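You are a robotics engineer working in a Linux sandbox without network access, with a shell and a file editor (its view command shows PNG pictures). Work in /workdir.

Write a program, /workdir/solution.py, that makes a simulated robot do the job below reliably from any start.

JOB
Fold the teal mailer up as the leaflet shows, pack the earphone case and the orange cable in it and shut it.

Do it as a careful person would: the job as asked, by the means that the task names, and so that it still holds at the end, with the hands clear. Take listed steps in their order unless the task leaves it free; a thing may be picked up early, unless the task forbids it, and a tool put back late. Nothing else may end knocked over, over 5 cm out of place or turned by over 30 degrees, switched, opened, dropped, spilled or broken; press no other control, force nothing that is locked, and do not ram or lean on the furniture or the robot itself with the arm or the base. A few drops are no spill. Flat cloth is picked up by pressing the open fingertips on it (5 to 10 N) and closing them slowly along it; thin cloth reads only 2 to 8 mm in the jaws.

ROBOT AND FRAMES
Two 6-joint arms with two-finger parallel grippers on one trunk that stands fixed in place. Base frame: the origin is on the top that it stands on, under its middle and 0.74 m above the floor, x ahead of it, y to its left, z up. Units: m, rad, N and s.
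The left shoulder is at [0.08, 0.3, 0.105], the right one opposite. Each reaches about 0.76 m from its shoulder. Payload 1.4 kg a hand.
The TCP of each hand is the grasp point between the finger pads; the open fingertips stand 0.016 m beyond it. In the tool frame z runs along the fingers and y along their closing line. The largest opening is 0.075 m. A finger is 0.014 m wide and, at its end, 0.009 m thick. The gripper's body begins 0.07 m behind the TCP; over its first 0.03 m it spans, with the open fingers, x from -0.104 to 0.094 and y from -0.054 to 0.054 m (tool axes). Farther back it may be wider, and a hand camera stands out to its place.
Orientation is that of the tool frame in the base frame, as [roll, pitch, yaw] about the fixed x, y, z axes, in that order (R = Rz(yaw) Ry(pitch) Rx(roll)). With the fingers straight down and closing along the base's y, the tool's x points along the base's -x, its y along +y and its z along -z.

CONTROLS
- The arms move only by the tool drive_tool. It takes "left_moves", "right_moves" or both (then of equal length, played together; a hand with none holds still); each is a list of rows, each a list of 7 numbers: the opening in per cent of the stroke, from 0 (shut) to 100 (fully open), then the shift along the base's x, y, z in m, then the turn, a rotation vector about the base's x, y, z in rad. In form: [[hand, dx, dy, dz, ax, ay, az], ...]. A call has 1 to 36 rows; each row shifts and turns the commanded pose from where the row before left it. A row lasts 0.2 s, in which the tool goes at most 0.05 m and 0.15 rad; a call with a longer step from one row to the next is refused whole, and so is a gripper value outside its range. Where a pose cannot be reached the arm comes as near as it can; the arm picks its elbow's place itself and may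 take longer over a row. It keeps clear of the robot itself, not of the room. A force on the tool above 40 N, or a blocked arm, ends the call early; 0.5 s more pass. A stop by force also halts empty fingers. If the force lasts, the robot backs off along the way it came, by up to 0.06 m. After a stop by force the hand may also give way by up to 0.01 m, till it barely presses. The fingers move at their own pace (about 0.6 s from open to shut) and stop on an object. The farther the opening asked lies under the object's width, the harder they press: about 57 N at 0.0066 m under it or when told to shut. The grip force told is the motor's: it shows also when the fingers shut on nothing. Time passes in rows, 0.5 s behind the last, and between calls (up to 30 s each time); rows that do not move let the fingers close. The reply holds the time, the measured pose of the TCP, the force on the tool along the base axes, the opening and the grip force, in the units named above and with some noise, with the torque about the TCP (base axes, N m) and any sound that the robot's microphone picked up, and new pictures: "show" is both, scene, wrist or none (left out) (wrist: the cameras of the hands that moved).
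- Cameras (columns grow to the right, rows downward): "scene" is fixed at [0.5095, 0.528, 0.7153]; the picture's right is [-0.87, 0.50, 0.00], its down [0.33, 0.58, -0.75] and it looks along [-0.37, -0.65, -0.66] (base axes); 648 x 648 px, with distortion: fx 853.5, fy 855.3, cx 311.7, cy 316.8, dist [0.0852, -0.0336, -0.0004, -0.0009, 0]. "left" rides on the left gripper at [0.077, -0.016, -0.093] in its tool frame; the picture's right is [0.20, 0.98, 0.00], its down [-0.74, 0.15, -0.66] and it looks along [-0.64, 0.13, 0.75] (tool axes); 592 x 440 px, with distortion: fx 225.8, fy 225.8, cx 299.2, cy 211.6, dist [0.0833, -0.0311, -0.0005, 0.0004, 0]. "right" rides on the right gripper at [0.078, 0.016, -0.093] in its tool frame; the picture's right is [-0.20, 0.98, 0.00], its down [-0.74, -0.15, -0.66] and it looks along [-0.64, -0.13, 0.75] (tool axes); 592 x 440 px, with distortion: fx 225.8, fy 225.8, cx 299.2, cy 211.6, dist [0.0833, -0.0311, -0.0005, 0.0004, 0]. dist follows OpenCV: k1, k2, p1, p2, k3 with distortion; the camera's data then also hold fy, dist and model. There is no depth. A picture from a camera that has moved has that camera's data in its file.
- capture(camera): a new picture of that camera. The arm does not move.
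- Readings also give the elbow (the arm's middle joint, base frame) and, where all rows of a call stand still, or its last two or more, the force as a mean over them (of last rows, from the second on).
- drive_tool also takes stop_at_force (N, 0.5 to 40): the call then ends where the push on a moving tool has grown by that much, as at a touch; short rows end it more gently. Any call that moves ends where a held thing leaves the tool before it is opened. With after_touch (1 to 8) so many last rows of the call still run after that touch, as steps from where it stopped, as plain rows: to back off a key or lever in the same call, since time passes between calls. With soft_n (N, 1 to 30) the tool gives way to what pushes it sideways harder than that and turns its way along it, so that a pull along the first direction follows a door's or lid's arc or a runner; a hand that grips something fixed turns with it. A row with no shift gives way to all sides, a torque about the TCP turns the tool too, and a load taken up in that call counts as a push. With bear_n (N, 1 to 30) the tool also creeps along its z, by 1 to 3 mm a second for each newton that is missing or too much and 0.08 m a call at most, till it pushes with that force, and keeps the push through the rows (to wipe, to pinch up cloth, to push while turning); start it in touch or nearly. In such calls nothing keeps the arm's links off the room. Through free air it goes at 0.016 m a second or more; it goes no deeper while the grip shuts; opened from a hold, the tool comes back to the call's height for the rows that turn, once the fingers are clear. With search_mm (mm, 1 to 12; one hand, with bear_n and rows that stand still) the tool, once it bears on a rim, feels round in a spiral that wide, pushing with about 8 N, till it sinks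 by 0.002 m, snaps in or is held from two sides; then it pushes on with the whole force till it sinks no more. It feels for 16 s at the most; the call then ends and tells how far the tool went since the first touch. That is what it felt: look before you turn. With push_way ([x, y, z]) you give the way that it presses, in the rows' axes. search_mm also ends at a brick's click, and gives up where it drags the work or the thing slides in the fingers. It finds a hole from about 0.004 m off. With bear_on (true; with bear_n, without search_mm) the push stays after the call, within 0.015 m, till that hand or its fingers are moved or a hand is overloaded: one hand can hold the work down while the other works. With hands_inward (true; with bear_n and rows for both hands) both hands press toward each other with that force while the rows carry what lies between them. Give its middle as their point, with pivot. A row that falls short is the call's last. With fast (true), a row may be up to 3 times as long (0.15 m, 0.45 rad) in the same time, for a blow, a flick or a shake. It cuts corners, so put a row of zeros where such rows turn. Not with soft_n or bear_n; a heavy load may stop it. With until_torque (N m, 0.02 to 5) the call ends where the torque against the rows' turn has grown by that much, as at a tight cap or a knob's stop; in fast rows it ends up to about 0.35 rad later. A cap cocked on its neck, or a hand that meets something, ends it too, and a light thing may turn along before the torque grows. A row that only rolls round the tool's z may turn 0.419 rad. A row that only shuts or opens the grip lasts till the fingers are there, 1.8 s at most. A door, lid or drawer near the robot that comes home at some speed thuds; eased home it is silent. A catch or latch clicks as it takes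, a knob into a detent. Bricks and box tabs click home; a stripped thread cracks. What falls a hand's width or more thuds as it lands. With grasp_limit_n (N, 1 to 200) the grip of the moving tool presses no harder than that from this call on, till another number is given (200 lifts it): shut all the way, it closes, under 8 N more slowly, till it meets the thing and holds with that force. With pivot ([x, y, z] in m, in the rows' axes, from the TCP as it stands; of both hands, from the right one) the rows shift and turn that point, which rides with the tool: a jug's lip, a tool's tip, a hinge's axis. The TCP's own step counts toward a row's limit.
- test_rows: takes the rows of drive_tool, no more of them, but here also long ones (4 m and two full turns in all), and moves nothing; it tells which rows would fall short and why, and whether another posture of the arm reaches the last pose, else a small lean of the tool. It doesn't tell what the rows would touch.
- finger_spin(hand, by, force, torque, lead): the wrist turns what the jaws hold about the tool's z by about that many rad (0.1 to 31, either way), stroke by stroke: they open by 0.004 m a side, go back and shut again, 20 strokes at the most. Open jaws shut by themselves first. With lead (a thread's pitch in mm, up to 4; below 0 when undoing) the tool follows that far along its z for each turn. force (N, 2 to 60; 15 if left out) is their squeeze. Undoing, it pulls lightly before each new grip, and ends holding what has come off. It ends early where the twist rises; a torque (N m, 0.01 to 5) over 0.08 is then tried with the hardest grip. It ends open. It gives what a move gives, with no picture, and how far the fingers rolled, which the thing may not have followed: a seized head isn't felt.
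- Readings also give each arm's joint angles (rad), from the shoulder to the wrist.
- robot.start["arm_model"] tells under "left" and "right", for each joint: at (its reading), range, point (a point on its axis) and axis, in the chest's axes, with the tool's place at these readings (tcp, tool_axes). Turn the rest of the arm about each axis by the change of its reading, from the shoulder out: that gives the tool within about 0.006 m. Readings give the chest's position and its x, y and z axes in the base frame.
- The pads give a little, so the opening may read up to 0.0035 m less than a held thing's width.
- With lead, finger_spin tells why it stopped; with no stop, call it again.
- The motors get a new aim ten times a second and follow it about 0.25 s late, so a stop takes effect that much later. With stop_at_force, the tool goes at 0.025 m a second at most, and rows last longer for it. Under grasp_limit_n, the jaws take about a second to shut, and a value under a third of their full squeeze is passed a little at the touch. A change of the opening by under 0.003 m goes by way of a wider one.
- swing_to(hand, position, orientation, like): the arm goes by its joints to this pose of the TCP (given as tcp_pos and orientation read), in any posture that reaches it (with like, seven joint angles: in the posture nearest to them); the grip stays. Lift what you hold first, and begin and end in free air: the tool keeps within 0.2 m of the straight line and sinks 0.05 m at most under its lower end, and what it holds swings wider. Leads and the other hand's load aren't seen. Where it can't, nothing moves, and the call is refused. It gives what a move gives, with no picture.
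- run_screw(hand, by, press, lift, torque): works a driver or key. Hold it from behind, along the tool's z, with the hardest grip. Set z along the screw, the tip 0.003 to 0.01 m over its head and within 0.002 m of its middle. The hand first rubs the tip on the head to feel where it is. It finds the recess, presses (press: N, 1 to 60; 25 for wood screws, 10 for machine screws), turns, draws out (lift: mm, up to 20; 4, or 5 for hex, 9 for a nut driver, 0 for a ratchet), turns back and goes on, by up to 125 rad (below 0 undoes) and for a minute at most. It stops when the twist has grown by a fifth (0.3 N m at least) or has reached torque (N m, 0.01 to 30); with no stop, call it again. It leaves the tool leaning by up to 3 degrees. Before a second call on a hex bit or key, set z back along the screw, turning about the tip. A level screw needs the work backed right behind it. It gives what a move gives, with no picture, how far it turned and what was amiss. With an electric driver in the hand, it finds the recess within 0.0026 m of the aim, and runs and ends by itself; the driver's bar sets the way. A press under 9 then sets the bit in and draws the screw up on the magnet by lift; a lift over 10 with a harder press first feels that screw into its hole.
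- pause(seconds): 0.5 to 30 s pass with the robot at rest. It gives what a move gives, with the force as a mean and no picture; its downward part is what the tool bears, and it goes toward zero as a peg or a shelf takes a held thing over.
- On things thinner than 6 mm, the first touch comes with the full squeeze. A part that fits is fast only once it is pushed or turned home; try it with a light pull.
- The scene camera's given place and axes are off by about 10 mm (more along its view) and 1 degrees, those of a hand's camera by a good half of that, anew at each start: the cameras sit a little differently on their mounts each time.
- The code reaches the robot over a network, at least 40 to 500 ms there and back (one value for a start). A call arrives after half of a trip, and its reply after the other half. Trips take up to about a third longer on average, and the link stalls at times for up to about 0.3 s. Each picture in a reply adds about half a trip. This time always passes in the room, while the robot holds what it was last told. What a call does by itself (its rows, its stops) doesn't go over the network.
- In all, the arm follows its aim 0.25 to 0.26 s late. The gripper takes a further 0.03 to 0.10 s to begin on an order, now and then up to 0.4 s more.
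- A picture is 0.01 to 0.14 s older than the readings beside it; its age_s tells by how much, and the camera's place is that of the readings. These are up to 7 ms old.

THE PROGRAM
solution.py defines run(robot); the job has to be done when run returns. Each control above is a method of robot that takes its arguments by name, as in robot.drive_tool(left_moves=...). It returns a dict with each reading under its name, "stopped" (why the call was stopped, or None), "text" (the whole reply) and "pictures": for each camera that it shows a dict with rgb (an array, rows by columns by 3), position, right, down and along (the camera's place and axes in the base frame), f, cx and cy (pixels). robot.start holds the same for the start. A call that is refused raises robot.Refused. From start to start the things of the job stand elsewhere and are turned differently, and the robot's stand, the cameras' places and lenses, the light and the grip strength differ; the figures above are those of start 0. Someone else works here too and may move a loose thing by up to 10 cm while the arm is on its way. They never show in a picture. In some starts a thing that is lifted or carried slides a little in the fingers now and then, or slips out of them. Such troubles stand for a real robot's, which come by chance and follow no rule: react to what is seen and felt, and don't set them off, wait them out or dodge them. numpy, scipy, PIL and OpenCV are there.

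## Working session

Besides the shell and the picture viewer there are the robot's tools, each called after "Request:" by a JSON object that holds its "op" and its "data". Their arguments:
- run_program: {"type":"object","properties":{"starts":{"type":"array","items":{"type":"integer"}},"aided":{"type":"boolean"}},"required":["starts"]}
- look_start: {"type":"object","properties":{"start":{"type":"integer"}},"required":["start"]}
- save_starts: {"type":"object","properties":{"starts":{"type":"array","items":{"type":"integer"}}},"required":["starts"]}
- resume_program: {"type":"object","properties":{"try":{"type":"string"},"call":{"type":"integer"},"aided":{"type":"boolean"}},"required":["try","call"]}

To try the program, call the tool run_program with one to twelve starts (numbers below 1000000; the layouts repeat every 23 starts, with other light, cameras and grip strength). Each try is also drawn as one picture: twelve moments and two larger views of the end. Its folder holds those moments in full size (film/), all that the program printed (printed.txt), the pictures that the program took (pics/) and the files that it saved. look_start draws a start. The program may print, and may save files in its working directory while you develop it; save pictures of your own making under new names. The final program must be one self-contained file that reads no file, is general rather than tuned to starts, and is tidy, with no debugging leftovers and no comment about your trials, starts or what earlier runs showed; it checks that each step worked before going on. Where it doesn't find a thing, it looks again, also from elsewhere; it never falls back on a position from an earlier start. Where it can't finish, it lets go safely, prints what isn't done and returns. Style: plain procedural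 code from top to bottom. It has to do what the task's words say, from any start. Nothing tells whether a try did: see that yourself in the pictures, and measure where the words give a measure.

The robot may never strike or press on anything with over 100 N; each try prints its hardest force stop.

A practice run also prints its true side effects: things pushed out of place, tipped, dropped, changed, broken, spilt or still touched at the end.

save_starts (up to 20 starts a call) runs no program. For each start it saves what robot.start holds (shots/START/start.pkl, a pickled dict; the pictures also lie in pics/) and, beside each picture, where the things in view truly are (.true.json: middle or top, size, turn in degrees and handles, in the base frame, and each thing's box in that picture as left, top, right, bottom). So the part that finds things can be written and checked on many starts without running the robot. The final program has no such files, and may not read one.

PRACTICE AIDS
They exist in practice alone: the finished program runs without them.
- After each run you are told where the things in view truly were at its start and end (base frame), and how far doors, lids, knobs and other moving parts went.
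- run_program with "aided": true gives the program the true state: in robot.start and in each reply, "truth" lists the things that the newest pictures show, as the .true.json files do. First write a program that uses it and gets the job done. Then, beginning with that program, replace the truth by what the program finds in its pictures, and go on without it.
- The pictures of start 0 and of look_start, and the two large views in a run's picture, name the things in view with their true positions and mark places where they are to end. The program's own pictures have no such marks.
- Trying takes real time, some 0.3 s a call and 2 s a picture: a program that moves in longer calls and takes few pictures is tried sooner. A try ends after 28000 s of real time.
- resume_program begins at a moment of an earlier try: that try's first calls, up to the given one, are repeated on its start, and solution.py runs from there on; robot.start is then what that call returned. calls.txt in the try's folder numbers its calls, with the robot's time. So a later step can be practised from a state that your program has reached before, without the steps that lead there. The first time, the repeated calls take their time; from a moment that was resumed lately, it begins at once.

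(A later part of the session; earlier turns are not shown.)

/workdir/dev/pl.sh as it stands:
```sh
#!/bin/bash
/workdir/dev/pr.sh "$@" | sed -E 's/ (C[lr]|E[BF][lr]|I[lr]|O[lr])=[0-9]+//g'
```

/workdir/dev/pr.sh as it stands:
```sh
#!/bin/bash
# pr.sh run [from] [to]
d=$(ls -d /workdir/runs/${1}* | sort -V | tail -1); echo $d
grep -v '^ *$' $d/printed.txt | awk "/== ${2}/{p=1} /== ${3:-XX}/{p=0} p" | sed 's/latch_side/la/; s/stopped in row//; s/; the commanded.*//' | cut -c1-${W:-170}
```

```bash
cd /workdir; for r in runs/09[0-2]_start*; do echo $r $(grep -c "break_tuck:13" $r/printed.txt) $(grep "LOOK break_tuck" $r/printed.txt | sed -E 's/.*:13 ([-0-9,]+).* T=([0-9]+) .*\|\| off[^T]*(T=[-0-9]+)? .*/\1 T\2 \3;/'); done; W=150 dev/pl.sh 095_start84 setback | grep -v REACH | head -120
```

```text
runs/090_start29 0
runs/091_start29 0
runs/092_start25 2 322,1,1 T32 ; 319,3,2 T36 ;
runs/092_start41 1 313,-1,1 T38 ;
runs/092_start42 0
runs/092_start51 0
runs/092_start52 0
runs/092_start54 1 310,3,1 T32 ;
runs/092_start56 1 310,1,1 T35 ;
runs/092_start57 2 311,0,0 T30 ; 303,3,1 T35 ;
runs/092_start59 2 305,1,0 T28 ; 301,2,2 T31 ;
runs/092_start60 0
runs/092_start67 0
runs/092_start68 1 313,-2,0 T33 T=10;
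/workdir/runs/095_start84
== setback 85 t158
[86] set_back:9 l(-27,88,26) e(0,2,1) w0 r(-112,-172,45) e(2,1,3) w0 | 372,64,-1 tilt10 B=59 EFl=-19
[87] press_down:2 l(-29,93,-1) e(-1,5,-3) w0 f25 | 374,63,0  B=61
[88] set_back:12 r(-120,-98,39) e(0,-2,-3) w0 | 374,63,0  
[89] set_back:13 r(-25,-99,27) e(13,-5,12) w0 | 377,64,2  B=139 EBl=-45 EBr=-4 Wl=-32
[91] set_back:16 r(-115,-93,45) e(1,-1,-1) w0 | 377,64,2  B=132 EBl=-38 EBr=-1 L=6 Wl=-27
[92] set_back:18 r(-30,-234,100) e(0,0,0) w0 | 377,64,2  
[93] set_back:19 l(-7,133,123) e(-1,1,-2) w75 r(-9,-200,125) e(1,-2,0) w75 | 377,63,2  B=80 EBl=-24 L=4 Wl=-16
[97] LOOK set_back:20 377,63,2 B=80 EBl=-24 EFl=-19 EFr=-19 F=89 L=4 Wl=-16 Wr=16 || off -1,-1,0  [0.9]
Trouble in setting the back wall upright: the back wall does not stand upright
[98] withdraw:16 l(-7,150,209) e(-1,1,-2) w75 | 377,63,2  
[99] withdraw:16 r(-9,-213,209) e(0,3,-4) w75 | 377,63,2  
[100] withdraw:19 l(-7,210,211) e(-1,1,2) w75 | 377,63,2  
[101] withdraw:19 r(-9,-214,211) e(0,0,1) w75 | 377,63,2  
[102] withdraw:20 l(-111,230,140) e(-1,0,0) w75 r(-127,-349,142) e(2,0,2) w75 | 377,63,2  
[107] regroup:7 l(18,165,127) e(-2,1,2) w75 r(20,-168,126) e(2,-2,1) w75 | 377,63,2  
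[111] LOOK regroup:8 377,63,2 B=80 EBl=-24 EFl=-19 EFr=-19 F=89 Wl=-16 Wr=16 || off -1,0,0  [0.9]
[112] set_back:9 l(-3,124,26) e(-1,2,1) w0 r(-99,-135,43) e(2,-1,1) w0 | 377,63,2  
[113] press_down:2 l(-1,126,-1) e(1,5,-3) w0 f24 | 377,63,2  
[114] set_back:12 r(-99,-61,41) e(0,-1,-1) w0 | 377,63,2  
[115] set_back:13 r(-21,-65,23) e(-5,-5,9) w0 | 381,63,3  B=146 EBr=-18
[117] set_back:16 r(-95,-58,46) e(0,0,0) w0 | 382,63,3  B=96 EBl=-37 EBr=-36 F=72 L=0 Wr=12
[118] set_back:18 r(-11,-202,100) e(0,-2,0) w0 | 382,63,3  
[119] set_back:19 l(20,166,122) e(-3,1,-3) w75 r(10,-166,125) e(1,-1,0) w75 | 381,62,4  
[123] LOOK set_back:20 381,62,4 B=96 EBl=-37 EBr=-36 EFl=-19 EFr=-19 F=72 Wl=-16 Wr=12 || off 0,-1,-1 Wl=12 [0.89]
== earsL 123 t257
[124] grip_front:3 r(68,-79,88) e(0,-2,3) w75 | 368,92,4  B=103 L=2 Wr=16
[128] LOOK check_unmoved:2 368,92,4 B=103 EBl=-37 EBr=-36 EFl=-19 EFr=-19 F=72 L=2 Wl=-16 Wr=16 || off 0,0,0  [0.86]
Trouble in folding in the left ears: the mailer has been moved
[129] withdraw:16 l(30,148,207) e(-2,-3,-3) w75 | 368,92,4  B=97
[130] withdraw:16 r(75,-118,160) e(2,0,-4) w75 | 368,92,4  
[131] withdraw:19 l(31,210,207) e(0,0,0) w75 | 368,92,4  
[132] withdraw:19 r(42,-211,158) e(2,-1,-4) w75 | 368,92,4  
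[133] withdraw:20 l(-95,206,141) e(0,1,1) w75 r(-134,-375,139) e(1,-1,-1) w75 | 368,92,4  
[138] regroup:7 l(15,166,124) e(-3,2,-1) w75 r(21,-167,126) e(1,-1,1) w75 | 368,92,4  
[142] LOOK regroup:8 368,92,4 B=97 EBl=-37 EBr=-36 EFl=-19 EFr=-19 F=72 Wl=-16 Wr=16 || off 0,-1,0  [0.9]
[143] grip_front:3 r(58,-54,86) e(0,-3,1) w75 | 367,98,4  
[147] LOOK check_unmoved:2 367,98,4 B=97 EBl=-37 EFl=-19 EFr=-19 F=72 L=2 Wl=-16 Wr=16 || off 0,0,0  [0.89]
[148] grip_front:5 r(58,-46,21) e(0,-1,-1) w2 | 365,96,5  B=93 F=85
[152] LOOK grip_front:6 365,96,5 B=93 EBr=-36 EFl=-19 EFr=-19 F=85 Wl=-16 Wr=16 || off -1,0,0  [0.87]
[153] grip_front:11 l(-90,202,141) e(-1,0,1) w75 | 365,96,5  
[154] carry:6 r(58,-47,20) e(2,0,-2) w2 | 304,-1,2  
[155] grip_front:13 l(23,167,126) e(-3,2,1) w75 | 304,-1,2  
[159] LOOK grip_front:14 304,-1,2 B=93 EBr=-36 EFl=-19 EFr=-19 F=85 Wl=-16 Wr=16 || off 0,0,0  [0.89]
[160] carry:6 l(7,202,101) e(-1,-1,1) w0 r(57,-46,20) e(0,-1,-2) w2 | 303,-3,-12  B=92
[164] LOOK fold_ears:4 303,-3,-12 B=92 EBr=-36 EFl=-19 EFr=-19 F=85 Wl=-16 Wr=16 || off 0,0,0  [0.88]
[165] fold_back_ear:5 l(-106,125,21) e(1,1,-2) w0 | 303,-3,-12  EBl=-40
[166] fold_back_ear:7 l(-37,69,26) e(-6,-1,1) w0 | 307,-6,-12  B=79
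[167] push_home:4 l(-49,57,26) e(-1,0,1) w0 | 304,-5,-12  B=77
[169] fold_back_ear:10 l(-22,161,51) e(-1,-1,1) w0 | 303,-5,-12  EBr=-34
[170] fold_ears:7 l(-1,202,97) e(-1,-1,-3) w0 | 303,-5,-12  
[174] LOOK fold_ears:8 303,-5,-12 B=77 EBr=-34 EFl=-19 EFr=-19 F=86 Wl=-16 || off 0,1,0  [0.87]
[175] fold_front_ear:8 l(100,128,26) e(1,0,4) w0 | 303,-5,-12  
[176] fold_front_ear:9 l(40,66,29) e(7,-3,4) w0 | 293,-3,-10  B=79 EBr=-31
[177] push_home:4 l(39,60,27) e(0,1,3) w0 | 294,-2,-11 
[179] fold_front_ear:12 l(20,130,38) e(-4,1,-2) w0 | 295,-3,-11 
[180] fold_front_ear:13 l(22,162,96) e(-3,2,-4) w0 | 295,-3,-11  
[181] release_front:1 r(44,-131,99) e(3,-1,-1) w30 | 297,-5,-10  
[182] fold_ears:12 l(30,166,125) e(-1,0,0) w75 r(21,-165,124) e(1,-1,-1) w75 | 297,-5,-10  
[186] LOOK fold_ears:13 297,-5,-10 B=80 EBr=-31 EFr=-19 F=84 Wl=-16 Wr=16 || off -1,0,-1  [0.92]
== earsR 186 t359
[187] grip_front:3 l(55,46,85) e(-2,2,0) w75 | 297,-5,-10  
[191] LOOK check_unmoved:2 297,-5,-10 B=80 EFr=-19 F=84 Wl=-16 Wr=16 || off -1,0,0  [0.85]
[192] grip_front:5 l(60,44,24) e(-1,0,2) w2 | 293,-3,-11  
[196] LOOK grip_front:6 293,-3,-11 B=80 EBr=-31 EFr=-19 F=85 Wr=16 || off -2,0,0  [0.92]
[197] carry:6 l(58,44,23) e(0,-1,1) w2 r(11,-202,100) e(1,-1,0) w0 | 302,1,12  B=82
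[201] LOOK fold_ears:4 302,1,12 B=82 EFr=-19 F=86 Wr=16 || off -1,-1,0  [0.81]
[202] fold_back_ear:5 r(-106,-127,24) e(1,-3,1) w0 | 302,1,12  EBr=-37
[203] fold_back_ear:7 r(-35,-70,28) e(-4,1,3) w0 | 306,4,12  F=86
[204] push_home:4 r(-53,-58,27) e(-1,-1,1) w0 | 306,4,12  B=71
[206] fold_back_ear:10 r(-29,-161,51) e(0,1,1) w0 | 306,4,13 
[207] fold_ears:7 r(-7,-202,100) e(2,0,0) w0 | 306,4,13  
[211] LOOK fold_ears:8 305,4,13 B=72 EFr=-19 F=86 Wr=16 || off 0,-1,-1  [0.84]
[212] fold_front_ear:8 r(99,-129,25) e(1,0,3) w0 | 305,4,13  
[213] fold_front_ear:9 r(36,-69,28) e(7,0,4) w0 | 298,1,12  B=73
[214] push_home:4 r(38,-61,27) e(2,-2,3) w0 | 299,1,12 
[216] fold_front_ear:12 r(21,-130,37) e(-1,0,-3) w0 | 299,1,12 
[217] fold_front_ear:13 r(21,-161,95) e(-1,-2,-5) w0 | 299,1,12  
[218] release_front:1 l(44,129,100) e(-1,-1,0) w30 | 297,2,11  F=85
[219] fold_ears:12 l(23,166,125) e(-1,1,0) w75 r(32,-166,125) e(1,-1,0) w75 | 297,2,11  
[223] LOOK fold_ears:13 297,2,11 B=73 F=85 Wl=-16 Wr=16 || off 0,0,0  [0.9]
== sideL 223 t423
[224] grip_front:3 r(59,-45,88) e(1,-1,3) w75 | 297,2,11  
[228] LOOK check_unmoved:2 297,2,11 B=73 F=85 Wl=-16 Wr=16 || off 0,0,0  [0.91]
[229] grip_front:5 r(58,-46,23) e(1,-1,1) w2 | 297,1,13  
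[233] LOOK grip_front:6 297,1,13 B=73 F=85 Wl=-16 || off 0,0,0  [0.92]
[234] carry:6 l(11,222,100) e(-1,0,0) w0 r(59,-47,23) e(-2,0,1) w2 | 315,16,2  B=76
[238] LOOK make_way:4 315,16,2 B=76 F=85 Wl=-16 Wr=16 || off 0,-1,0  [0.88]
[239] grip_lid:1 l(-62,64,108) e(-3,0,2) w16 | 315,14,3  B=90 Wl=-140
[240] release_lid:1 l(-64,167,137) e(-4,1,-2) w41 | 316,15,3  B=92 L=-0 Wl=-80
[241] make_way:13 l(-2,200,101) e(-3,0,1) w0 | 316,15,3  
[245] LOOK make_way:14 316,15,3 B=92 F=86 Wl=-80 Wr=16 || off 0,-1,0  [0.9]
[246] grip_lid:1 l(-62,64,108) e(-3,0,1) w16 | 316,14,4  B=90 F=87 Wl=-140
[247] release_lid:1 l(-63,166,135) e(-1,1,-4) w40 | 317,15,3  B=92 Wl=-82
[248] make_way:13 l(-3,200,100) e(-3,0,0) w0 | 317,15,3  
[252] LOOK make_way:14 317,15,3 B=92 F=86 Wl=-82 Wr=16 || off -1,0,0  [0.88]
[253] grip_lid:1 l(-62,64,108) e(-5,-1,2) w16 | 315,14,4  B=89 Wl=-140
[254] release_lid:1 l(-64,166,138) e(-4,0,-1) w40 | 316,15,3  B=92 Wl=-83
[255] make_way:13 l(-6,200,101) e(-4,0,1) w0 | 316,15,2  
[259] LOOK make_way:14 316,15,2 B=92 F=86 Wl=-83 Wr=16 || off 0,0,0  [0.91]
Trouble in rolling the left wall: the back wall does not stand so that the side wall can be rolled
[260] withdraw:16 l(-9,246,170) e(-2,0,-2) w25 | 316,15,2  
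[261] withdraw:16 r(63,-85,95) e(0,-1,-5) w27 | 316,15,2  
[262] withdraw:19 l(-10,245,169) e(-2,0,-1) w25 | 316,15,2  
[263] withdraw:19 r(41,-210,108) e(0,0,-2) w27 | 316,15,2  
[264] withdraw:20 l(-48,276,141) e(-1,0,1) w75 r(-62,-300,141) e(5,3,1) w75 | 316,15,2  
[269] regroup:7 l(16,168,126) e(-2,3,1) w75 r(20,-167,126) e(0,-2,1) w75 | 316,15,2  
[273] LOOK regroup:8 316,15,2 B=92 F=85 Wl=-83 Wr=16 || off 0,0,0  [0.91]
[274] grip_front:3 r(56,-45,87) e(-1,-1,2) w75 | 316,15,2  
[278] LOOK check_unmoved:2 316,15,2 B=92 F=86 Wl=-83 Wr=16 || off 0,1,0  [0.9]
[279] grip_front:5 r(58,-45,25) e(1,0,3) w2 | 315,14,4  
[283] LOOK grip_front:6 315,14,4 B=92 F=86 Wl=-83 Wr=16 || off 0,0,0  [0.92]
[284] carry:6 l(7,222,101) e(-2,0,1) w0 r(58,-45,25) e(0,0,3) w2 | 318,16,2  
[288] LOOK make_way:4 318,16,2 B=92 F=85 Wr=16 || off -1,0,0  [0.83]
[289] grip_lid:1 l(-61,63,107) e(-3,-1,1) w16 | 316,15,3  B=91 Wl=-140
[290] release_lid:1 l(-61,166,138) e(-4,-1,-1) w40 | 317,15,3  B=92 Wl=-83
[291] make_way:13 l(2,201,102) e(-2,0,2) w0 | 317,15,3  
[295] LOOK make_way:14 317,15,3 B=92 F=86 Wl=-83 Wr=16 || off 0,0,0  [0.87]
[296] grip_lid:1 l(-62,63,108) e(-4,-1,2) w17 | 316,15,4  B=90 Wl=-140
```

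```bash
cd /workdir; W=150 dev/pl.sh 095_start67 setback | grep -v REACH | head -70; W=150 dev/pl.sh 092_start67 setback | grep -v REACH | head -24; grep -h -A2 "== earsL" runs/092*/printed.txt | grep "grip_front" | cut -c1-120
```

```text
/workdir/runs/095_start67
== setback 97 t218
[98] set_back:9 l(2,123,26) e(2,1,1) w0 r(-101,-133,42) e(-1,0,0) w0 | 340,30,1  
[99] press_down:2 l(2,125,0) e(3,3,-2) w0 f24 | 341,30,1  
[100] set_back:12 r(-100,-61,40) e(-1,-2,-2) w0 | 341,30,1  
[101] set_back:13 r(-22,-66,21) e(-11,-6,6) w0 | 342,30,1  B=145 EBl=-15 EBr=-15
[103] set_back:16 r(-89,-59,46) e(0,0,0) w0 | 342,30,1  B=96 EBl=-36 EBr=-36 F=72 L=-0 Wr=14
[104] set_back:18 r(-5,-201,101) e(-2,-1,1) w0 | 342,30,1  
[105] set_back:19 l(20,166,122) e(0,0,-3) w75 r(16,-164,125) e(-1,0,0) w75 | 342,29,1  
[109] LOOK set_back:20 342,29,1 B=96 EBl=-36 EBr=-36 EFl=-23 EFr=-19 F=72 Wr=14 || off 0,0,0  [0.87]
== earsL 109 t261
[110] grip_front:3 r(70,-89,87) e(-2,0,2) w75 | 323,69,4  B=106 L=2 Wr=18
[114] LOOK check_unmoved:2 323,69,4 B=106 EBl=-36 EBr=-36 EFl=-23 EFr=-19 F=72 L=2 Wr=18 || off 0,-1,0 Wl=24 Wr=108 [0.67]
Trouble in folding in the left ears: the mailer has been moved
[115] withdraw:16 l(45,139,205) e(-1,-1,-4) w75 | 323,69,4  B=97
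[116] withdraw:16 r(72,-126,165) e(-1,1,1) w75 | 323,69,4  
[117] withdraw:19 l(40,209,203) e(0,0,-2) w75 | 323,69,4  
[118] withdraw:19 r(41,-210,163) e(0,1,-2) w75 | 323,69,4  
[119] withdraw:20 l(-49,225,140) e(0,0,0) w75 r(-85,-352,140) e(1,2,0) w75 | 323,69,4  
[124] regroup:7 l(18,166,124) e(-2,2,-1) w75 r(18,-168,125) e(-2,-2,0) w75 | 323,69,4  
[128] LOOK regroup:8 323,69,4 B=97 EBl=-36 EBr=-36 EFl=-23 EFr=-19 F=72 Wr=18 || off 0,-1,0  [0.89]
[129] grip_front:3 r(86,-128,87) e(3,-13,2) w75 | 280,122,12 tilt2 F=75 L=4 Wl=-2 Wr=67
[133] LOOK check_unmoved:2 280,122,12 EFl=-23 EFr=-19 F=75 L=4 Wl=-2 Wr=67 || off 0,-1,0 EFl=-51 F=83 T=-16 Wl=-10 Wr=-58 [0.55, 0.47]
Trouble in folding in the left ears: the mailer has been moved
[134] withdraw:16 l(75,104,209) e(-1,-2,-4) w75 | 276,134,13  B=115 Wr=49
[135] withdraw:16 r(80,-179,167) e(-2,1,2) w75 | 276,135,13  B=97 L=2 Wr=38
[136] withdraw:19 l(47,194,205) e(2,-1,-3) w75 | 276,135,13  
[137] withdraw:19 r(37,-224,165) e(1,1,-2) w75 | 276,135,13  
[138] withdraw:20 l(18,159,146) e(-1,-4,6) w75 r(-99,-403,141) e(0,2,1) w75 | 274,126,12  
[143] regroup:7 l(21,165,125) e(1,0,0) w75 r(19,-166,126) e(-1,-1,1) w75 | 274,126,12  B=95
[147] LOOK regroup:8 274,126,12 B=95 EBl=-36 EBr=-36 EFl=-23 EFr=-19 F=76 Wr=38 || off 0,0,0  [0.91]
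[148] grip_front:3 r(34,-133,91) e(2,-31,6) w75 | 255,159,35 tilt1 B=108 T=-4 Wr=52
[152] LOOK check_unmoved:2 255,159,36 B=108 EBr=-36 EFl=-22 EFr=-19 F=76 T=-4 Wr=52 || off 0,-2,0  [0.78]
Trouble in folding in the left ears: the mailer has been moved
[153] withdraw:16 l(84,100,206) e(-2,0,-6) w75 | 239,187,39  B=104 EFr=-17 F=76 T=-1 Wr=38
[154] withdraw:16 r(3,-200,170) e(-2,1,-1) w75 | 239,187,39  B=97
[155] withdraw:19 l(55,167,208) e(9,-8,2) w75 | 239,187,39  
[156] withdraw:19 r(-1,-244,167) e(-2,0,-4) w75 | 239,187,39  
[157] withdraw:20 l(79,69,139) e(-2,1,-1) w75 r(-283,-383,138) e(-1,2,-2) w75 | 239,187,39  
[162] regroup:7 l(22,163,124) e(3,-2,-1) w75 r(16,-167,126) e(-3,-2,1) w75 | 240,187,39  B=94
[166] LOOK regroup:8 240,187,39 B=94 EBl=-35 EBr=-36 EFl=-22 EFr=-17 F=77 Wr=38 || off 1,0,0  [0.82]
[167] grip_front:3 r(-11,-96,89) e(14,-3,4) w75 | 244,254,62  B=99 EBl=-29 L=-1
[171] LOOK check_unmoved:2 244,254,62 B=99 EBl=-29 EBr=-36 EFl=-22 EFr=-17 F=76 Wr=38 || off 0,-1,0  [0.76]
Trouble in folding in the left ears: the mailer has been moved
[172] withdraw:16 l(39,100,228) e(12,-28,15) w75 | 244,260,65  B=96
[173] withdraw:16 r(-39,-133,160) e(9,-1,0) w75 | 245,260,65  Wr=37
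[175] withdraw:19 l(54,177,231) e(11,-30,3) w75 | 247,260,65  B=92
[176] withdraw:19 r(-42,-203,139) e(2,6,-17) w75 | 247,260,65  
[182] withdraw:20 l(44,157,209) e(0,0,0) w75 r(-103,-251,174) e(0,0,0) w75 | 247,259,65  
Trouble in folding in the left ears: left hand out of reach, approached as far as the arm can: row 1 (row 1: joint 4 at its end (1 is at the shoulder)
[183] withdraw:16 l(12,187,277) e(4,-3,-2) w75 | 247,259,65  
[184] withdraw:19 l(14,195,277) e(-3,-16,0) w75 | 249,259,66  B=87
[190] withdraw:20 l(23,119,227) e(0,0,0) w75 r(-319,-242,156) e(0,0,0) w75 | 249,259,66  
Not done: folding in the left ears, folding in the right ears, rolling the left wall, rolling the right wall, squaring the box, packing the earphone c
END 190 t419 [248.8 258.8  65.7] B=87 EBl=-28 EBr=-36 EFl=-22 F=76 Wr=37
/workdir/runs/092_start67
== setback 93 t205
[94] set_back:9 l(1,124,26) e(2,2,1) w0 r(-101,-163,43) e(-1,1,1) w0 | 342,31,2  
[95] press_down:2 l(2,128,0) e(3,6,-2) w0 | 342,30,2  
[96] set_back:12 r(-101,-59,42) e(-2,-1,0) w0 | 342,30,2  
[97] set_back:13 r(-23,-64,21) e(-12,-4,7) w0 | 342,30,2  B=144 EBl=-14 EBr=-14
[99] set_back:16 r(-90,-57,46) e(-1,2,0) w0 | 342,30,2  B=96 EBl=-36 EBr=-36 F=72 L=0 Wr=13
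[100] set_back:18 r(-46,-210,101) e(-3,-1,1) w0 | 342,30,2  
[101] set_back:19 l(24,166,122) e(2,0,-3) w75 r(15,-164,125) e(-3,0,0) w75 | 342,29,2  
[105] LOOK set_back:20 342,29,2 B=96 EBl=-36 EBr=-36 EFl=-23 EFr=-19 F=72 Wr=13 || off 1,0,0  [0.9]
== earsL 105 t248
[106] grip_front:3 r(115,-117,23) e(-2,1,1) w0 | 241,26,31  EFl=-19 EFr=-16 F=82 Wr=18
[110] LOOK grip_front:5 241,26,31 B=96 EBr=-36 EFl=-19 EFr=-16 F=82 Wr=18 || off 1,0,0  [0.85]
Trouble in folding in the left ears: the front wall is not in the jaws
[111] withdraw:16 l(200,104,206) e(0,0,-4) w75 | 241,26,31  
[112] withdraw:16 r(102,-148,95) e(-3,2,-5) w25 | 240,25,30  
[113] withdraw:19 l(41,211,205) e(2,1,-1) w75 | 240,25,30  
[114] withdraw:19 r(44,-208,108) e(0,2,-2) w25 | 240,25,30  
[115] withdraw:20 l(149,222,139) e(-1,2,-1) w75 r(-141,-282,142) e(0,1,2) w75 | 240,25,30  
[120] grip_front:3 r(-3,-107,43) e(-4,11,21) w2 | 247,112,33  B=146 EFr=-19 F=74 L=-51 Wr=-2
[124] LOOK grip_front:5 247,112,33 B=147 EBr=-35 EFl=-19 EFr=-19 F=74 L=-51 Wr=-2 || off 0,-1,-1 B=-26 L=51 T=-46 Wr=22 [0.3, 0.79]
Trouble in folding in the left ears: the front wall is not in the jaws
[125] withdraw:16 l(110,149,224) e(0,0,-5) w75 | 247,112,33  
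[126] withdraw:16 r(-45,-134,120) e(-3,3,2) w27 | 265,115,43  B=104 EBr=-34 L=-24 Wr=9
[109] grip_front:3 r(57,-44,22) e(-1,-1,0) w2 | 353,24,6 tilt1 B=93 F=86
[113] LOOK grip_front:5 353,24,6 B=93 EBr=-35 EFl=-22 EFr=-18 F=86 Wr=9 || off 0,0,0  [0.87]
[184] grip_front:3 r(60,-45,27) e(-1,-1,5) w2 | 341,18,3  B=89 F=86
[188] LOOK grip_front:5 341,18,3 B=89 EBr=-28 EFl=-27 EFr=-23 F=86 Wr=8 || off -1,0,0  [0.88]
[106] grip_front:3 r(59,-44,24) e(0,-1,2) w2 | 341,24,4 tilt2 B=91 F=87
[110] LOOK grip_front:5 341,24,4 B=91 EBr=-29 EFl=-24 EFr=-20 F=87 L=2 Wr=13 || off 1,0,0  [0.88]
[106] grip_front:3 r(59,-46,24) e(-1,-1,2) w2 | 348,27,4 tilt1 B=90 F=86
[110] LOOK grip_front:5 348,27,4 B=90 EBr=-29 EFl=-26 EFr=-22 F=86 Wr=8 || off -1,-2,0  [0.88]
[105] grip_front:3 r(60,-46,24) e(-1,-1,2) w2 | 361,26,6 tilt1 B=92 F=86
[109] LOOK grip_front:5 361,26,6 B=92 EBr=-34 EFl=-22 EFr=-18 F=86 Wr=9 || off 1,0,0  [0.9]
[108] grip_front:3 r(59,-46,22) e(-1,-1,0) w2 | 348,29,2 tilt1 B=93 F=86 Wr=14
[112] LOOK grip_front:5 348,29,2 B=93 EFl=-22 EFr=-19 F=86 Wr=14 || off -1,-1,1  [0.87]
[173] grip_front:3 r(61,-48,24) e(-1,0,2) w2 | 341,33,3  B=92 F=85 Wr=16
[177] LOOK grip_front:5 341,33,3 B=92 EBr=-33 EFl=-22 EFr=-19 F=85 Wr=16 || off 1,0,1  [0.9]
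[108] grip_front:3 r(60,-45,24) e(1,-1,2) w3 | 363,29,3  B=92 F=85
[112] LOOK grip_front:5 363,29,3 B=92 EFl=-22 EFr=-18 F=85 Wr=12 || off 0,-1,1  [0.89]
[105] grip_front:3 r(61,-45,25) e(0,0,3) w2 | 348,23,5  B=93 F=86
[109] LOOK grip_front:5 348,23,5 B=93 EBr=-36 EFl=-28 EFr=-24 F=86 Wr=11 || off 1,-1,0  [0.87]
[106] grip_front:3 r(115,-117,23) e(-2,1,1) w0 | 241,26,31  EFl=-19 EFr=-16 F=82 Wr=18
[110] LOOK grip_front:5 241,26,31 B=96 EBr=-36 EFl=-19 EFr=-16 F=82 Wr=18 || off 1,0,0  [0.85]
[110] grip_front:3 r(58,-45,22) e(-1,0,0) w2 | 354,27,4  B=92 F=85
[114] LOOK grip_front:5 354,27,4 B=92 EBr=-33 EFl=-22 EFr=-19 F=85 Wr=12 || off 0,-1,0  [0.89]
```

```bash
cd /workdir; W=150 dev/pl.sh 095_start64 back | grep -v REACH | head -60
```

```text
/workdir/runs/095_start64
== back 99 t171
[100] raise_back:7 l(14,115,28) e(0,2,3) w0 r(-110,-82,96) e(1,0,-2) w74 | 338,29,-1  
[101] press_down:2 l(14,118,-2) e(1,5,-4) w0 f25 | 338,29,-1  
[102] raise_back:9 r(43,-75,53) e(-7,-5,8) w75 | 352,29,5  B=142 EBl=-9 EBr=-9 L=12 Wr=24
[103] raise_back:11 r(-90,-154,117) e(0,1,1) w74 | 352,29,5  B=73 EBr=-3 Wr=10
[104] raise_back:13 l(22,168,125) e(0,2,0) w75 r(-8,-162,126) e(1,1,1) w75 | 352,28,5  
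[108] LOOK raise_back:14 352,28,5 B=73 EBr=-3 EFr=-10 Wr=10 || off 0,1,1  [0.93]
== front 108 t202
[109] raise_front:8 l(-16,-12,27) e(-2,2,2) w0 r(141,-47,21) e(2,0,1) w0 | 352,28,5  L=1
[110] press_down:2 l(-16,-8,0) e(-3,7,-2) w0 | 351,29,5  
[111] raise_front:11 r(142,-29,-19) e(21,-2,9) w0 | 343,29,1  B=72 F=-6
   STOP  5 (right hand): the force on the tool passed its limit at 40 N (the readings are from after the
   STOP  1 (right hand): the force on the tool passed its limit at 40 N (the readings are from after the
[113] raise_front:12 r(143,-11,-33) e(0,0,0) w0 f39 | 337,28,-2  B=69 EFr=-10 F=0
Trouble in raising the front wall:  1 (right hand): the force on the tool passed its limit at 40 N (the readings are from after the stop)
[114] withdraw:16 l(-12,17,84) e(0,1,-4) w25 | 337,28,-2  
   STOP  6 (right hand): the force on the tool passed its limit at 40 N (the readings are from after the
   STOP  4 (right hand): the force on the tool passed its limit at 40 N (the readings are from after the
[116] withdraw:16 r(135,-31,-51) e(0,0,0) w25 | 337,27,-2  
[117] withdraw:19 l(-38,207,109) e(-2,0,-1) w25 | 337,27,-2  
[118] withdraw:19 r(85,-199,120) e(-2,-1,10) w25 | 336,26,-3  
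[119] withdraw:20 l(-89,259,140) e(1,0,0) w75 r(-56,-320,147) e(2,0,7) w75 | 336,26,-3  
[124] regroup:7 l(17,169,127) e(-1,2,2) w75 r(24,-166,131) e(3,-2,6) w75 | 336,26,-3  
[128] LOOK regroup:8 336,26,-3 B=68 EBr=-3 EFr=-10 Wr=10 || off 0,1,0 Il=-10 [0.93]
[129] settle:7 l(20,168,124) e(1,2,-1) w75 | 336,26,-3  
[130] settle:7 l(18,167,125) e(0,1,0) w75 | 336,26,-3  
[131] settle:7 r(23,-163,131) e(2,1,6) w75 | 336,26,-3  
[132] settle:7 r(24,-164,133) e(3,0,8) w75 | 336,26,-3  
[133] raise_front:8 l(-18,-14,26) e(-3,0,1) w0 r(136,-51,21) e(-2,-2,1) w0 | 336,26,-3  
[134] press_down:2 l(-20,-10,0) e(-5,4,-2) w0 | 336,26,-3  
[135] raise_front:11 r(115,-35,-26) e(4,-1,2) w0 | 336,26,-3  
[136] raise_front:12 r(20,-36,25) e(5,-2,-4) w0 | 336,26,-3  EFl=-19 EFr=-20 F=144
[137] push_home:4 r(21,-35,25) e(10,-1,5) w0 | 336,26,-3  EFl=-22 EFr=-23
[138] push_home:4 r(17,-36,21) e(7,-2,1) w0 | 336,26,-3  EFl=-28 EFr=-28 F=147
[139] push_home:4 r(14,-37,17) e(3,-3,-4) w0 | 336,26,-3  EFl=-38 EFr=-35 F=150
[141] raise_front:16 r(86,-33,95) e(-3,1,2) w0 | 335,26,-3  EFl=-21 EFr=-18 F=90
[142] raise_front:18 l(20,165,125) e(-1,-1,0) w75 r(20,-165,125) e(-2,-1,0) w75 | 335,26,-3  
[146] LOOK raise_front:20 335,26,-3 B=68 EBr=-3 EFl=-21 EFr=-18 F=89 Wr=10 || off 0,1,0 Il=-10 [0.9]
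== setback 146 t294
[147] set_back:9 l(-39,100,27) e(3,3,2) w0 r(-113,-169,44) e(-2,-1,2) w0 | 366,46,-9 tilt17 B=50 F=109
[148] press_down:2 l(-43,101,-2) e(2,4,-4) w0 | 369,46,-9  B=36 F=89 Wr=6
[149] set_back:12 r(-127,-100,39) e(-1,-6,-3) w0 | 373,48,-8 tilt1 B=7 Wr=108
[150] set_back:13 r(-59,-101,9) e(-20,-14,-6) w0 | 374,48,-8  B=-0 Wr=85
[152] set_back:16 r(-116,-96,48) e(1,-3,2) w0 | 374,48,-8  L=16 Wr=55
[153] set_back:18 r(-18,-224,99) e(-1,1,-1) w0 | 374,48,-8  B=8 L=25
[154] set_back:19 l(-31,141,124) e(-1,0,-1) w74 r(-1,-188,126) e(0,0,1) w75 | 374,48,-8  EBr=-2 Wr=47
[158] LOOK set_back:20 374,48,-8 B=9 EBr=-2 EFr=-18 F=89 Wr=47 || off 0,1,1 EFl=-21 Il=-10 Wl=-55 Wr=-16 [0.78]
Trouble in setting the back wall upright: the back wall does not stand upright
[159] withdraw:16 l(-33,153,209) e(-2,-3,-3) w74 | 374,48,-8  
[160] withdraw:16 r(10,-195,213) e(9,10,-1) w75 | 374,48,-8  
[161] withdraw:19 l(-35,208,207) e(-1,-2,-2) w74 | 374,48,-8  
[162] withdraw:19 r(9,-209,212) e(-1,1,0) w75 | 374,48,-8  
[163] withdraw:20 l(-147,222,141) e(0,-1,1) w74 r(-67,-351,141) e(-3,0,1) w75 | 374,48,-8  
[168] regroup:7 l(17,168,127) e(0,2,2) w74 r(24,-166,126) e(2,-2,1) w75 | 374,48,-8  
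[172] LOOK regroup:8 374,48,-8 B=9 EBr=-2 EFr=-18 F=90 Wr=47 || off 0,0,1 Il=-13 [0.92]
[173] set_back:9 l(-2,123,28) e(0,0,3) w0 r(-96,-136,43) e(-1,0,1) w0 | 373,47,-8 tilt6 
[174] press_down:2 l(8,133,-73) e(7,39,-75) w0 | 383,74,-2 tilt83 B=-34 F=88 Wr=42
   HEARD thud
[175] set_back:12 r(-139,27,43) e(-2,0,1) w0 | 373,96,54 tilt174 
```

```bash
cd /workdir; for r in runs/08[4-9]_* runs/09*; do grep -E "raise_front:11" $r/printed.txt | sed -E 's/ (C[lr]|E[BF][lr]|I[lr]|O[lr])=[-0-9]+//g' | sed "s|^|$(basename $r) $(grep CAL $r/printed.txt | tail -1 | sed -E 's/.*edge ([0-9]+).*/\1/') $(grep 'raise_front:8' $r/printed.txt | head -1| sed 's/.*| //' | cut -d' ' -f1) |" | cut -c1-130; done
```

```text
087_start23 357 334,28,2 [80] raise_front:11 r(119,-36,-24) e(8,-2,4) w0 | 334,28,2  F=-0
087_start24 365 342,36,0 [69] raise_front:11 r(116,-36,-26) e(6,-1,2) w0 | 342,36,0  
087_start26 361 342,31,1 [83] raise_front:11 r(117,-35,-27) e(6,-1,1) w0 | 342,31,1  
087_start27 369 357,26,3 [82] raise_front:11 r(115,-38,-27) e(5,-3,1) w0 | 357,26,3  F=-0
087_start30 365 346,30,1 [110] raise_front:11 r(115,-35,-27) e(6,-1,1) w0 | 346,30,1  F=-0
087_start32 353 337,30,3 [86] raise_front:11 r(124,-35,-25) e(13,0,3) w0 | 336,30,3  
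087_start35 367 348,31,0 [212] raise_front:11 r(117,-37,-22) e(7,-2,6) w0 | 348,31,0  F=-0
087_start38 367 349,33,3 [69] raise_front:11 r(117,-37,-25) e(6,-2,3) w0 | 349,33,3  F=0
087_start39 375 355,27,1 [83] raise_front:11 r(118,-35,-25) e(7,-1,3) w0 | 355,27,1  F=0
087_start43 373 355,30,2 [86] raise_front:11 r(114,-34,-28) e(3,-1,0) w0 | 355,30,2  F=1
088_start28 355 340,30,4 [94] raise_front:11 r(130,-30,-19) e(19,3,9) w0 | 340,30,4  
088_start29 357 334,27,2 [80] raise_front:11 r(119,-35,-26) e(9,-2,2) w0 | 334,27,2  
088_start31 365 348,31,2 [106] raise_front:11 r(119,-35,-26) e(8,-2,2) w0 | 348,31,2  F=-1
088_start33 359 344,25,3 [83] raise_front:11 r(118,-36,-27) e(8,0,1) w0 | 344,25,3  
088_start34 365 351,30,3 [121] raise_front:11 r(117,-39,-25) e(8,-3,3) w0 | 351,30,3  
088_start36 373 353,28,3 [83] raise_front:11 r(114,-38,-27) e(4,-2,1) w0 | 353,28,3  F=2
088_start37 367 346,28,3 [80] raise_front:11 r(117,-36,-25) e(7,-1,3) w0 | 346,28,3  F=1
088_start44 361 340,31,2 [94] raise_front:11 r(116,-38,-23) e(6,-1,5) w0 | 340,31,2  
088_start45 365 346,31,2 [110] raise_front:11 r(118,-38,-25) e(7,-3,3) w0 | 346,31,2  F=0
092_start25 365 353,28,4 [85] raise_front:11 r(116,-35,-27) e(6,-1,1) w0 | 353,28,4  
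092_start41 357 348,23,3 [160] raise_front:11 r(141,-31,-16) e(26,-1,12) w0 | 345,23,1  F=-4
092_start42 347 342,27,6 [86] raise_front:11 r(151,-13,-40) e(0,0,0) w0 | 324,27,-4  B=70 F=-7
092_start42 347 342,27,6 [109] raise_front:11 r(117,-36,-28) e(6,-1,0) w0 | 320,25,-6  
092_start51 353 342,28,2 [82] raise_front:11 r(121,-35,-23) e(10,-1,5) w0 | 342,28,2  
092_start52 357 354,30,4 [82] raise_front:11 r(134,-36,-17) e(23,-1,11) w0 | 353,30,4  F=-2
092_start54 367 363,28,4 [81] raise_front:11 r(118,-37,-24) e(7,-1,4) w0 | 363,28,4  
092_start56 365 351,30,0 [84] raise_front:11 r(119,-32,-27) e(8,0,1) w0 | 351,30,0  F=0
092_start57 356 344,32,1 [149] raise_front:11 r(118,-33,-27) e(6,0,1) w0 | 344,32,1  F=-1
092_start59 375 362,32,2 [84] raise_front:11 r(111,-39,-31) e(0,-3,-3) w0 | 362,32,2  
092_start60 363 350,27,3 [81] raise_front:11 r(117,-39,-26) e(7,-3,2) w0 | 350,27,3  F=2
092_start67 358 342,31,2 [82] raise_front:11 r(117,-38,-25) e(7,-1,3) w0 | 342,31,2  
092_start68 365 353,29,2 [86] raise_front:11 r(116,-35,-25) e(5,-1,3) w0 | 353,29,2  
095_start24 363 358,34,4 [74] raise_front:11 r(113,-37,-29) e(3,-1,-1) w0 | 358,34,4  
095_start40 325 313,31,9 [165] raise_front:11 r(115,-37,-27) e(5,-1,1) w0 | 313,31,9  
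095_start42 347 339,26,6 [89] raise_front:11 r(151,-23,-19) e(27,-1,9) w0 | 329,25,0  B=72 F=-6
095_start42 347 339,26,6 [115] raise_front:11 r(107,-35,-30) e(-4,0,-2) w0 | 324,25,-3  
095_start51 353 349,27,6 [86] raise_front:11 r(138,-31,-18) e(21,-2,10) w0 | 344,26,3  F=-6
095_start52 357 355,31,4 [85] raise_front:11 r(135,-33,-18) e(22,0,10) w0 | 352,31,3  F=-2
095_start57 356 342,30,2 [94] raise_front:11 r(118,-34,-25) e(6,0,3) w0 | 342,30,2  
095_start63 326 309,30,6 [205] raise_front:11 r(115,-34,-26) e(5,1,2) w0 | 309,30,6  
095_start64 357 352,28,5 [111] raise_front:11 r(142,-29,-19) e(21,-2,9) w0 | 343,29,1  B=72 F=-6
095_start64 357 352,28,5 [135] raise_front:11 r(115,-35,-26) e(4,-1,2) w0 | 336,26,-3  
095_start67 358 341,30,1 [86] raise_front:11 r(117,-35,-25) e(6,0,3) w0 | 341,30,1  F=-0
095_start70 363 355,34,1 [74] raise_front:11 r(115,-35,-27) e(6,-1,1) w0 | 355,34,1  
095_start71 363 360,27,3 [90] raise_front:11 r(117,-34,-28) e(7,-1,0) w0 | 360,27,3  F=-3
095_start84 366 352,30,2 [74] raise_front:11 r(116,-38,-26) e(7,0,2) w0 | 352,30,2  F=0grep: runs/094_start17/printed.txt: No such file or directory
grep: runs/094_start17/printed.txt: No such file or directory
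grep: runs/094_start17/printed.txt: No such file or directory
```

```bash
cd /workdir; ls runs/095_start64 runs/095_start64/film; cat /tmp/v.py; ls dev
```

```text
runs/095_start64:
calls.txt
film
film.png
looks.pkl
pics
printed.txt
snaps.pkl
solution.py

runs/095_start64/film:
00_0s.png
01_17s.png
02_50s.png
03_74s.png
04_93s.png
05_137s.png
06_173s.png
07_237s.png
08_296s.png
09_355s.png
10_473s.png
11_496s.png
exec(open('/workdir/dev/off.py').read())
L=load(sys.argv[1]); ims=[]
for n in map(int,sys.argv[2].split(',')):
    l=min(L,key=lambda l:abs(l['n']-n)); print(l['n'],l['tag'])
    v=restore(l)
    p,a=true_of(l)
    for w in v:
        im=plain(w)
        ims.append(crop(w,im,p,a,60) if w['side']==0 else im)
sheet(ims)
chk.py
clear.py
col.pkl
col2.pkl
coll.pkl
crop.py
dry.py
e1.py
e2.py
e3.py
e4.py
e5.py
e6.py
e7.py
e8.py
e9.py
ed.py
ev.py
feas.py
fitcol.py
fitcol2.py
fitcol3.py
geo.py
geo0.py
lib.py
m.py
mk.py
mk.sh
off.py
p1.py
p10.py
p2.py
p3.py
p4.py
p5.py
p6.py
p7.py
p8.py
p9.py
pl.sh
pr.sh
rect.py
sheet.py
shim.py
spheres.pkl
tl.py
top.py
truth.py
v0.py
x1.py
x2.py
```

```bash
cd /workdir; for r in 092_start59 092_start54 092_start57; do W=150 dev/pl.sh $r lid | grep -v REACH | awk '/LOOK fold_wings/{p=1} p' | cut -c1-130 | awk '/shut_lid/{n++} n<2' ; done
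```

```text
[382] LOOK fold_wings:7 303,2,0 B=87 F=85 L=3 Wl=103 Wr=172 || off -2,-3,0  [0.81]
[383] break_tuck:9 l(-93,5,206) e(0,2,-6) w0 | 303,2,0  
[384] insist:4 l(-69,4,208) e(2,2,-5) w0 r(-57,-60,110) e(0,0,0) w4 | 303,2,0  T=6
[385] insist:4 l(-53,6,208) e(6,2,-4) w0 r(-56,-60,109) e(-3,-1,-1) w4 | 300,0,-1  L=6 T=11
[386] insist:4 l(-52,6,207) e(1,2,-4) w0 r(-56,-59,110) e(-3,-1,-1) w4 | 301,-1,-2  T=13
[387] insist:4 l(-49,6,206) e(-2,2,-3) w0 r(-56,-59,110) e(-2,-1,-1) w4 | 301,-1,-2  T=15
[388] insist:4 l(-46,6,206) e(-4,2,0) w0 r(-56,-59,110) e(-2,0,-1) w5 | 302,-1,-2  T=18
[389] insist:4 l(-43,6,204) e(-5,2,2) w0 r(-55,-59,110) e(0,-1,0) w5 | 302,-1,-2  T=21
[390] insist:4 l(-36,5,201) e(-2,1,3) w0 r(-54,-60,110) e(1,-1,0) w5 | 302,-1,-2  T=33
[391] insist:4 l(-30,5,191) e(1,0,-2) w0 r(-55,-59,110) e(0,-1,0) w5 | 302,-2,-2  T=60
[392] break_tuck:11 l(-62,27,228) e(1,-1,-5) w0 r(-57,-60,110) e(2,-1,-1) w4 | 305,1,0  L=2 T=28
[393] break_tuck:12 l(-4,169,150) e(0,0,0) w75 | 305,1,0  
[397] LOOK break_tuck:13 305,1,0 B=87 F=85 L=2 T=28 Wl=103 Wr=172 || off -2,-2,-1 Cl=-8 [0.76]
[398] break_tuck:9 l(-92,6,206) e(1,3,-5) w0 | 305,2,0  
[399] insist:4 l(-62,5,211) e(8,0,-1) w0 r(-58,-58,110) e(-2,0,0) w4 | 304,1,1  
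[400] insist:4 l(-42,5,209) e(12,3,-3) w0 r(-57,-60,110) e(-8,1,-1) w4 | 297,3,1  L=4 T=33
[401] insist:4 l(-41,5,209) e(6,3,-3) w0 r(-57,-60,110) e(-7,1,0) w4 | 297,3,1  
[402] insist:4 l(-38,6,207) e(2,3,-3) w0 r(-56,-59,110) e(-7,1,0) w4 | 297,2,1  T=39
[403] insist:4 l(-37,6,204) e(-1,3,-2) w0 r(-55,-60,110) e(-6,0,-1) w4 | 297,2,1  T=43
[404] insist:4 l(-34,5,201) e(-3,2,-1) w0 r(-54,-60,110) e(-4,0,0) w4 | 297,2,1  T=50
[405] insist:4 l(-30,4,196) e(-3,2,-1) w0 r(-54,-60,109) e(-4,0,-1) w4 | 298,2,1  B=88 T=57
[406] insist:4 l(-29,3,192) e(-3,-1,0) w0 r(-52,-59,110) e(-1,-1,0) w4 | 299,1,1  T=66
[407] break_tuck:11 l(-54,29,228) e(1,1,-5) w0 r(-53,-60,110) e(-1,0,0) w4 | 300,2,1  L=3 T=31
[408] break_tuck:12 l(5,168,150) e(-2,2,0) w75 | 301,2,1  
[412] LOOK break_tuck:13 301,2,2 B=88 F=85 L=3 T=31 Wl=103 Wr=172 || off -3,-2,-3 Cl=-8 Wr=-15 [0.77]
[413] take_corner:5 l(-66,7,200) e(1,1,-1) w36 | 301,2,2 
[414] insist:4 l(-61,7,194) e(1,1,3) w48 | 301,2,2  T=36
[415] insist:4 l(-63,3,182) e(-4,-1,0) w54 | 301,2,1  T=46
[416] insist:4 l(-63,1,176) e(-6,-3,1) w58 | 301,2,1  T=52
[417] insist:4 l(-59,0,174) e(-3,-4,6) w60 | 301,2,1  T=57
[418] insist:4 l(-55,1,167) e(2,-3,6) w60 | 301,2,1  T=68
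[419] insist:4 l(-53,2,159) e(3,-3,1) w60 | 301,2,1  T=86
[420] take_corner:7 l(-49,3,162) e(0,-1,0) w43 | 301,2,1  T=93
[421] release_wing:4 r(-41,-164,136) e(-1,-2,-3) w55 | 299,2,0  L=5 T=95 Wr=104
[422] take_corner:9 l(-45,2,159) e(3,-1,4) w40 r(-3,-174,149) e(0,-2,-1) w75 | 299,2,0  T=106
[426] LOOK take_corner:10 299,2,0 B=88 F=85 L=6 T=106 Wl=103 Wr=104 || off -1,-2,0 Cl=-8 [0.78]
[427] shut_lid:10 l(-33,3,154) e(5,0,1) w40 | 299,2,0  L=12 T=109
[380] LOOK fold_wings:7 311,4,1 B=85 F=85 L=4 Wl=103 Wr=172 || off -1,0,1  [0.85]
[381] break_tuck:9 l(-93,7,208) e(-2,1,-4) w0 | 310,4,2  
[382] insist:4 l(-68,5,211) e(0,1,-2) w0 r(-61,-58,110) e(0,0,0) w5 | 310,3,1  T=6
[383] insist:4 l(-52,6,209) e(4,1,-3) w0 r(-59,-57,110) e(-2,0,0) w4 | 307,2,0  L=7 T=13
[384] insist:4 l(-50,6,208) e(-1,1,-3) w0 r(-60,-57,110) e(-3,0,0) w4 | 307,2,0  T=15
[385] insist:4 l(-47,6,208) e(-3,1,-1) w0 r(-58,-58,110) e(-2,0,0) w5 | 307,2,-1  T=18
[386] insist:4 l(-44,6,206) e(-5,1,0) w0 r(-57,-58,110) e(-2,0,0) w5 | 307,2,-1  T=22
[387] insist:4 l(-40,7,203) e(-5,1,1) w0 r(-57,-58,110) e(-1,0,0) w5 | 308,1,-1  T=30
[388] insist:4 l(-31,7,195) e(-1,1,-2) w0 r(-58,-57,110) e(-2,-1,0) w5 | 307,1,0  T=50
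[389] insist:4 l(-27,7,187) e(0,1,-5) w0 r(-58,-57,110) e(-1,0,0) w5 | 307,1,0  T=68
[390] break_tuck:11 l(-59,30,230) e(0,0,-3) w0 r(-61,-58,110) e(0,-1,0) w5 | 310,3,1  L=4 T=32
[391] break_tuck:12 l(-2,172,152) e(0,1,2) w75 | 310,3,1  
[395] LOOK break_tuck:13 310,3,1 B=86 F=85 L=4 T=32 Wl=103 Wr=172 || off -1,0,0  [0.77]
[396] take_corner:5 l(-64,7,203) e(0,2,3) w36 | 310,3,1  
[397] insist:4 l(-59,6,198) e(1,1,7) w48 | 310,3,1  T=40
[398] insist:4 l(-61,4,183) e(-5,-1,1) w54 | 310,3,1  T=53
[399] insist:4 l(-60,0,179) e(-5,-5,4) w58 | 310,3,1  T=59
[400] insist:4 l(-54,2,171) e(0,-3,3) w60 | 310,3,1  T=73
[401] insist:4 l(-53,4,160) e(1,-1,-1) w60 | 310,3,1  T=91
[402] insist:4 l(-53,4,158) e(1,-1,1) w60 | 310,3,1  T=95
[403] take_corner:7 l(-47,4,163) e(-1,-1,1) w43 | 309,4,2  
[404] release_wing:4 r(-36,-164,139) e(-3,-1,0) w55 | 306,6,1  L=6 T=108 Wr=104
[405] take_corner:9 l(-46,3,151) e(-2,1,-5) w40 r(4,-172,150) e(-1,0,0) w75 | 306,6,1  T=115
[409] LOOK take_corner:10 306,6,1 B=86 F=85 L=7 T=115 Wl=103 Wr=104 || off 0,-1,0  [0.85]
[410] shut_lid:10 l(-38,5,150) e(-1,0,-4) w40 | 306,6,1  L=10
[518] LOOK fold_wings:7 310,0,0 B=86 F=85 L=4 Wl=103 Wr=172 || off 0,-1,0  [0.82]
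[519] break_tuck:9 l(-91,6,208) e(0,2,-3) w0 | 310,0,0  
[520] insist:4 l(-68,5,210) e(0,2,-2) w0 r(-57,-58,109) e(0,0,-1) w4 | 309,0,-1  T=6
[521] insist:4 l(-53,5,208) e(4,2,-4) w0 r(-57,-58,109) e(-4,0,-1) w4 | 307,-1,-2  L=7 T=14
[522] insist:4 l(-50,6,208) e(0,2,-4) w0 r(-57,-57,109) e(-3,0,-1) w4 | 307,-2,-2  T=16
[523] insist:4 l(-48,6,206) e(-4,1,-3) w0 r(-56,-58,109) e(-3,-1,0) w4 | 307,-2,-2  T=20
[524] insist:4 l(-46,7,206) e(-6,1,0) w0 r(-57,-57,108) e(-3,-1,-1) w4 | 308,-3,-2  T=24
[525] insist:4 l(-40,7,203) e(-5,1,1) w0 r(-56,-57,108) e(-1,-1,-1) w4 | 308,-3,-2  T=32
[526] insist:4 l(-33,7,194) e(-1,1,-3) w0 r(-55,-57,109) e(0,-1,-1) w4 | 308,-3,-2  T=55
[527] insist:4 l(-31,7,191) e(-3,0,-1) w0 r(-55,-57,108) e(0,-1,-1) w4 | 308,-3,-2  B=87 T=64
[528] break_tuck:11 l(-59,29,229) e(2,0,-4) w0 r(-57,-58,109) e(2,0,0) w4 | 311,-1,-1  L=3 T=30
[529] break_tuck:12 l(0,169,153) e(2,-1,3) w74 | 311,0,0  
[533] LOOK break_tuck:13 311,0,0 B=87 F=85 L=3 T=30 Wl=103 Wr=172 || off -1,-1,0  [0.8]
[534] break_tuck:9 l(-92,5,211) e(0,1,-1) w0 | 311,0,0  
[535] insist:4 l(-58,3,214) e(8,0,2) w0 r(-58,-57,110) e(-2,1,0) w4 | 308,1,0  
[536] insist:4 l(-40,4,211) e(10,2,-1) w0 r(-57,-58,109) e(-8,1,0) w4 | 301,3,1  L=4 T=38
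[537] insist:4 l(-39,4,210) e(5,2,-2) w0 r(-57,-58,109) e(-8,1,0) w4 | 301,3,1  T=40
[538] insist:4 l(-36,4,207) e(2,2,-2) w0 r(-57,-58,109) e(-7,1,0) w4 | 301,3,1  T=45
[539] insist:4 l(-32,4,204) e(0,2,-2) w0 r(-55,-59,108) e(-7,1,-1) w4 | 301,3,0  T=50
[540] insist:4 l(-30,3,200) e(-3,2,-3) w0 r(-53,-59,108) e(-5,1,-1) w4 | 301,3,0  T=57
[541] insist:4 l(-28,3,196) e(-5,1,-2) w0 r(-53,-59,109) e(-4,1,0) w4 | 301,3,0  T=63
[542] insist:4 l(-27,2,191) e(-5,1,-1) w0 r(-53,-60,108) e(-2,0,-1) w4 | 302,3,1  T=72
[543] break_tuck:11 l(-51,25,230) e(0,-2,-3) w0 r(-55,-58,109) e(-4,1,0) w4 | 303,3,1  T=35
[544] break_tuck:12 l(11,166,150) e(0,0,0) w75 | 303,3,1  
[548] LOOK break_tuck:13 303,3,1 B=87 F=85 L=3 T=35 Wl=103 Wr=172 || off 0,-1,0  [0.79]
[549] take_corner:5 l(-63,6,203) e(1,2,2) w36 | 303,3,1  
[550] insist:4 l(-57,4,198) e(2,1,7) w48 | 303,3,1  T=41
[551] insist:4 l(-60,1,184) e(-4,-2,2) w55 | 303,3,1  T=52
[552] insist:4 l(-60,0,178) e(-5,-3,3) w58 | 303,3,1  T=60
[553] insist:4 l(-54,1,171) e(0,-3,4) w60 | 303,3,1  T=74
[554] insist:4 l(-53,1,161) e(1,-2,0) w60 | 303,3,1  T=92
[555] insist:4 l(-53,1,161) e(1,-3,4) w60 | 303,3,1  
[556] take_corner:7 l(-48,2,165) e(-2,-2,3) w43 | 303,3,2  T=93
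[557] release_wing:4 r(-33,-162,137) e(-3,1,-2) w55 | 299,4,0  L=6 T=98 Wr=104
[558] take_corner:9 l(-44,1,153) e(-2,0,-2) w40 r(7,-172,151) e(-2,1,1) w75 | 298,5,0  T=115
[562] LOOK take_corner:10 298,5,0 B=87 F=85 L=7 T=115 Wl=103 Wr=104 || off 0,-1,0 Cl=-8 [0.85]
[563] shut_lid:10 l(-37,3,152) e(0,-1,-1) w40 | 298,5,0  L=10
```

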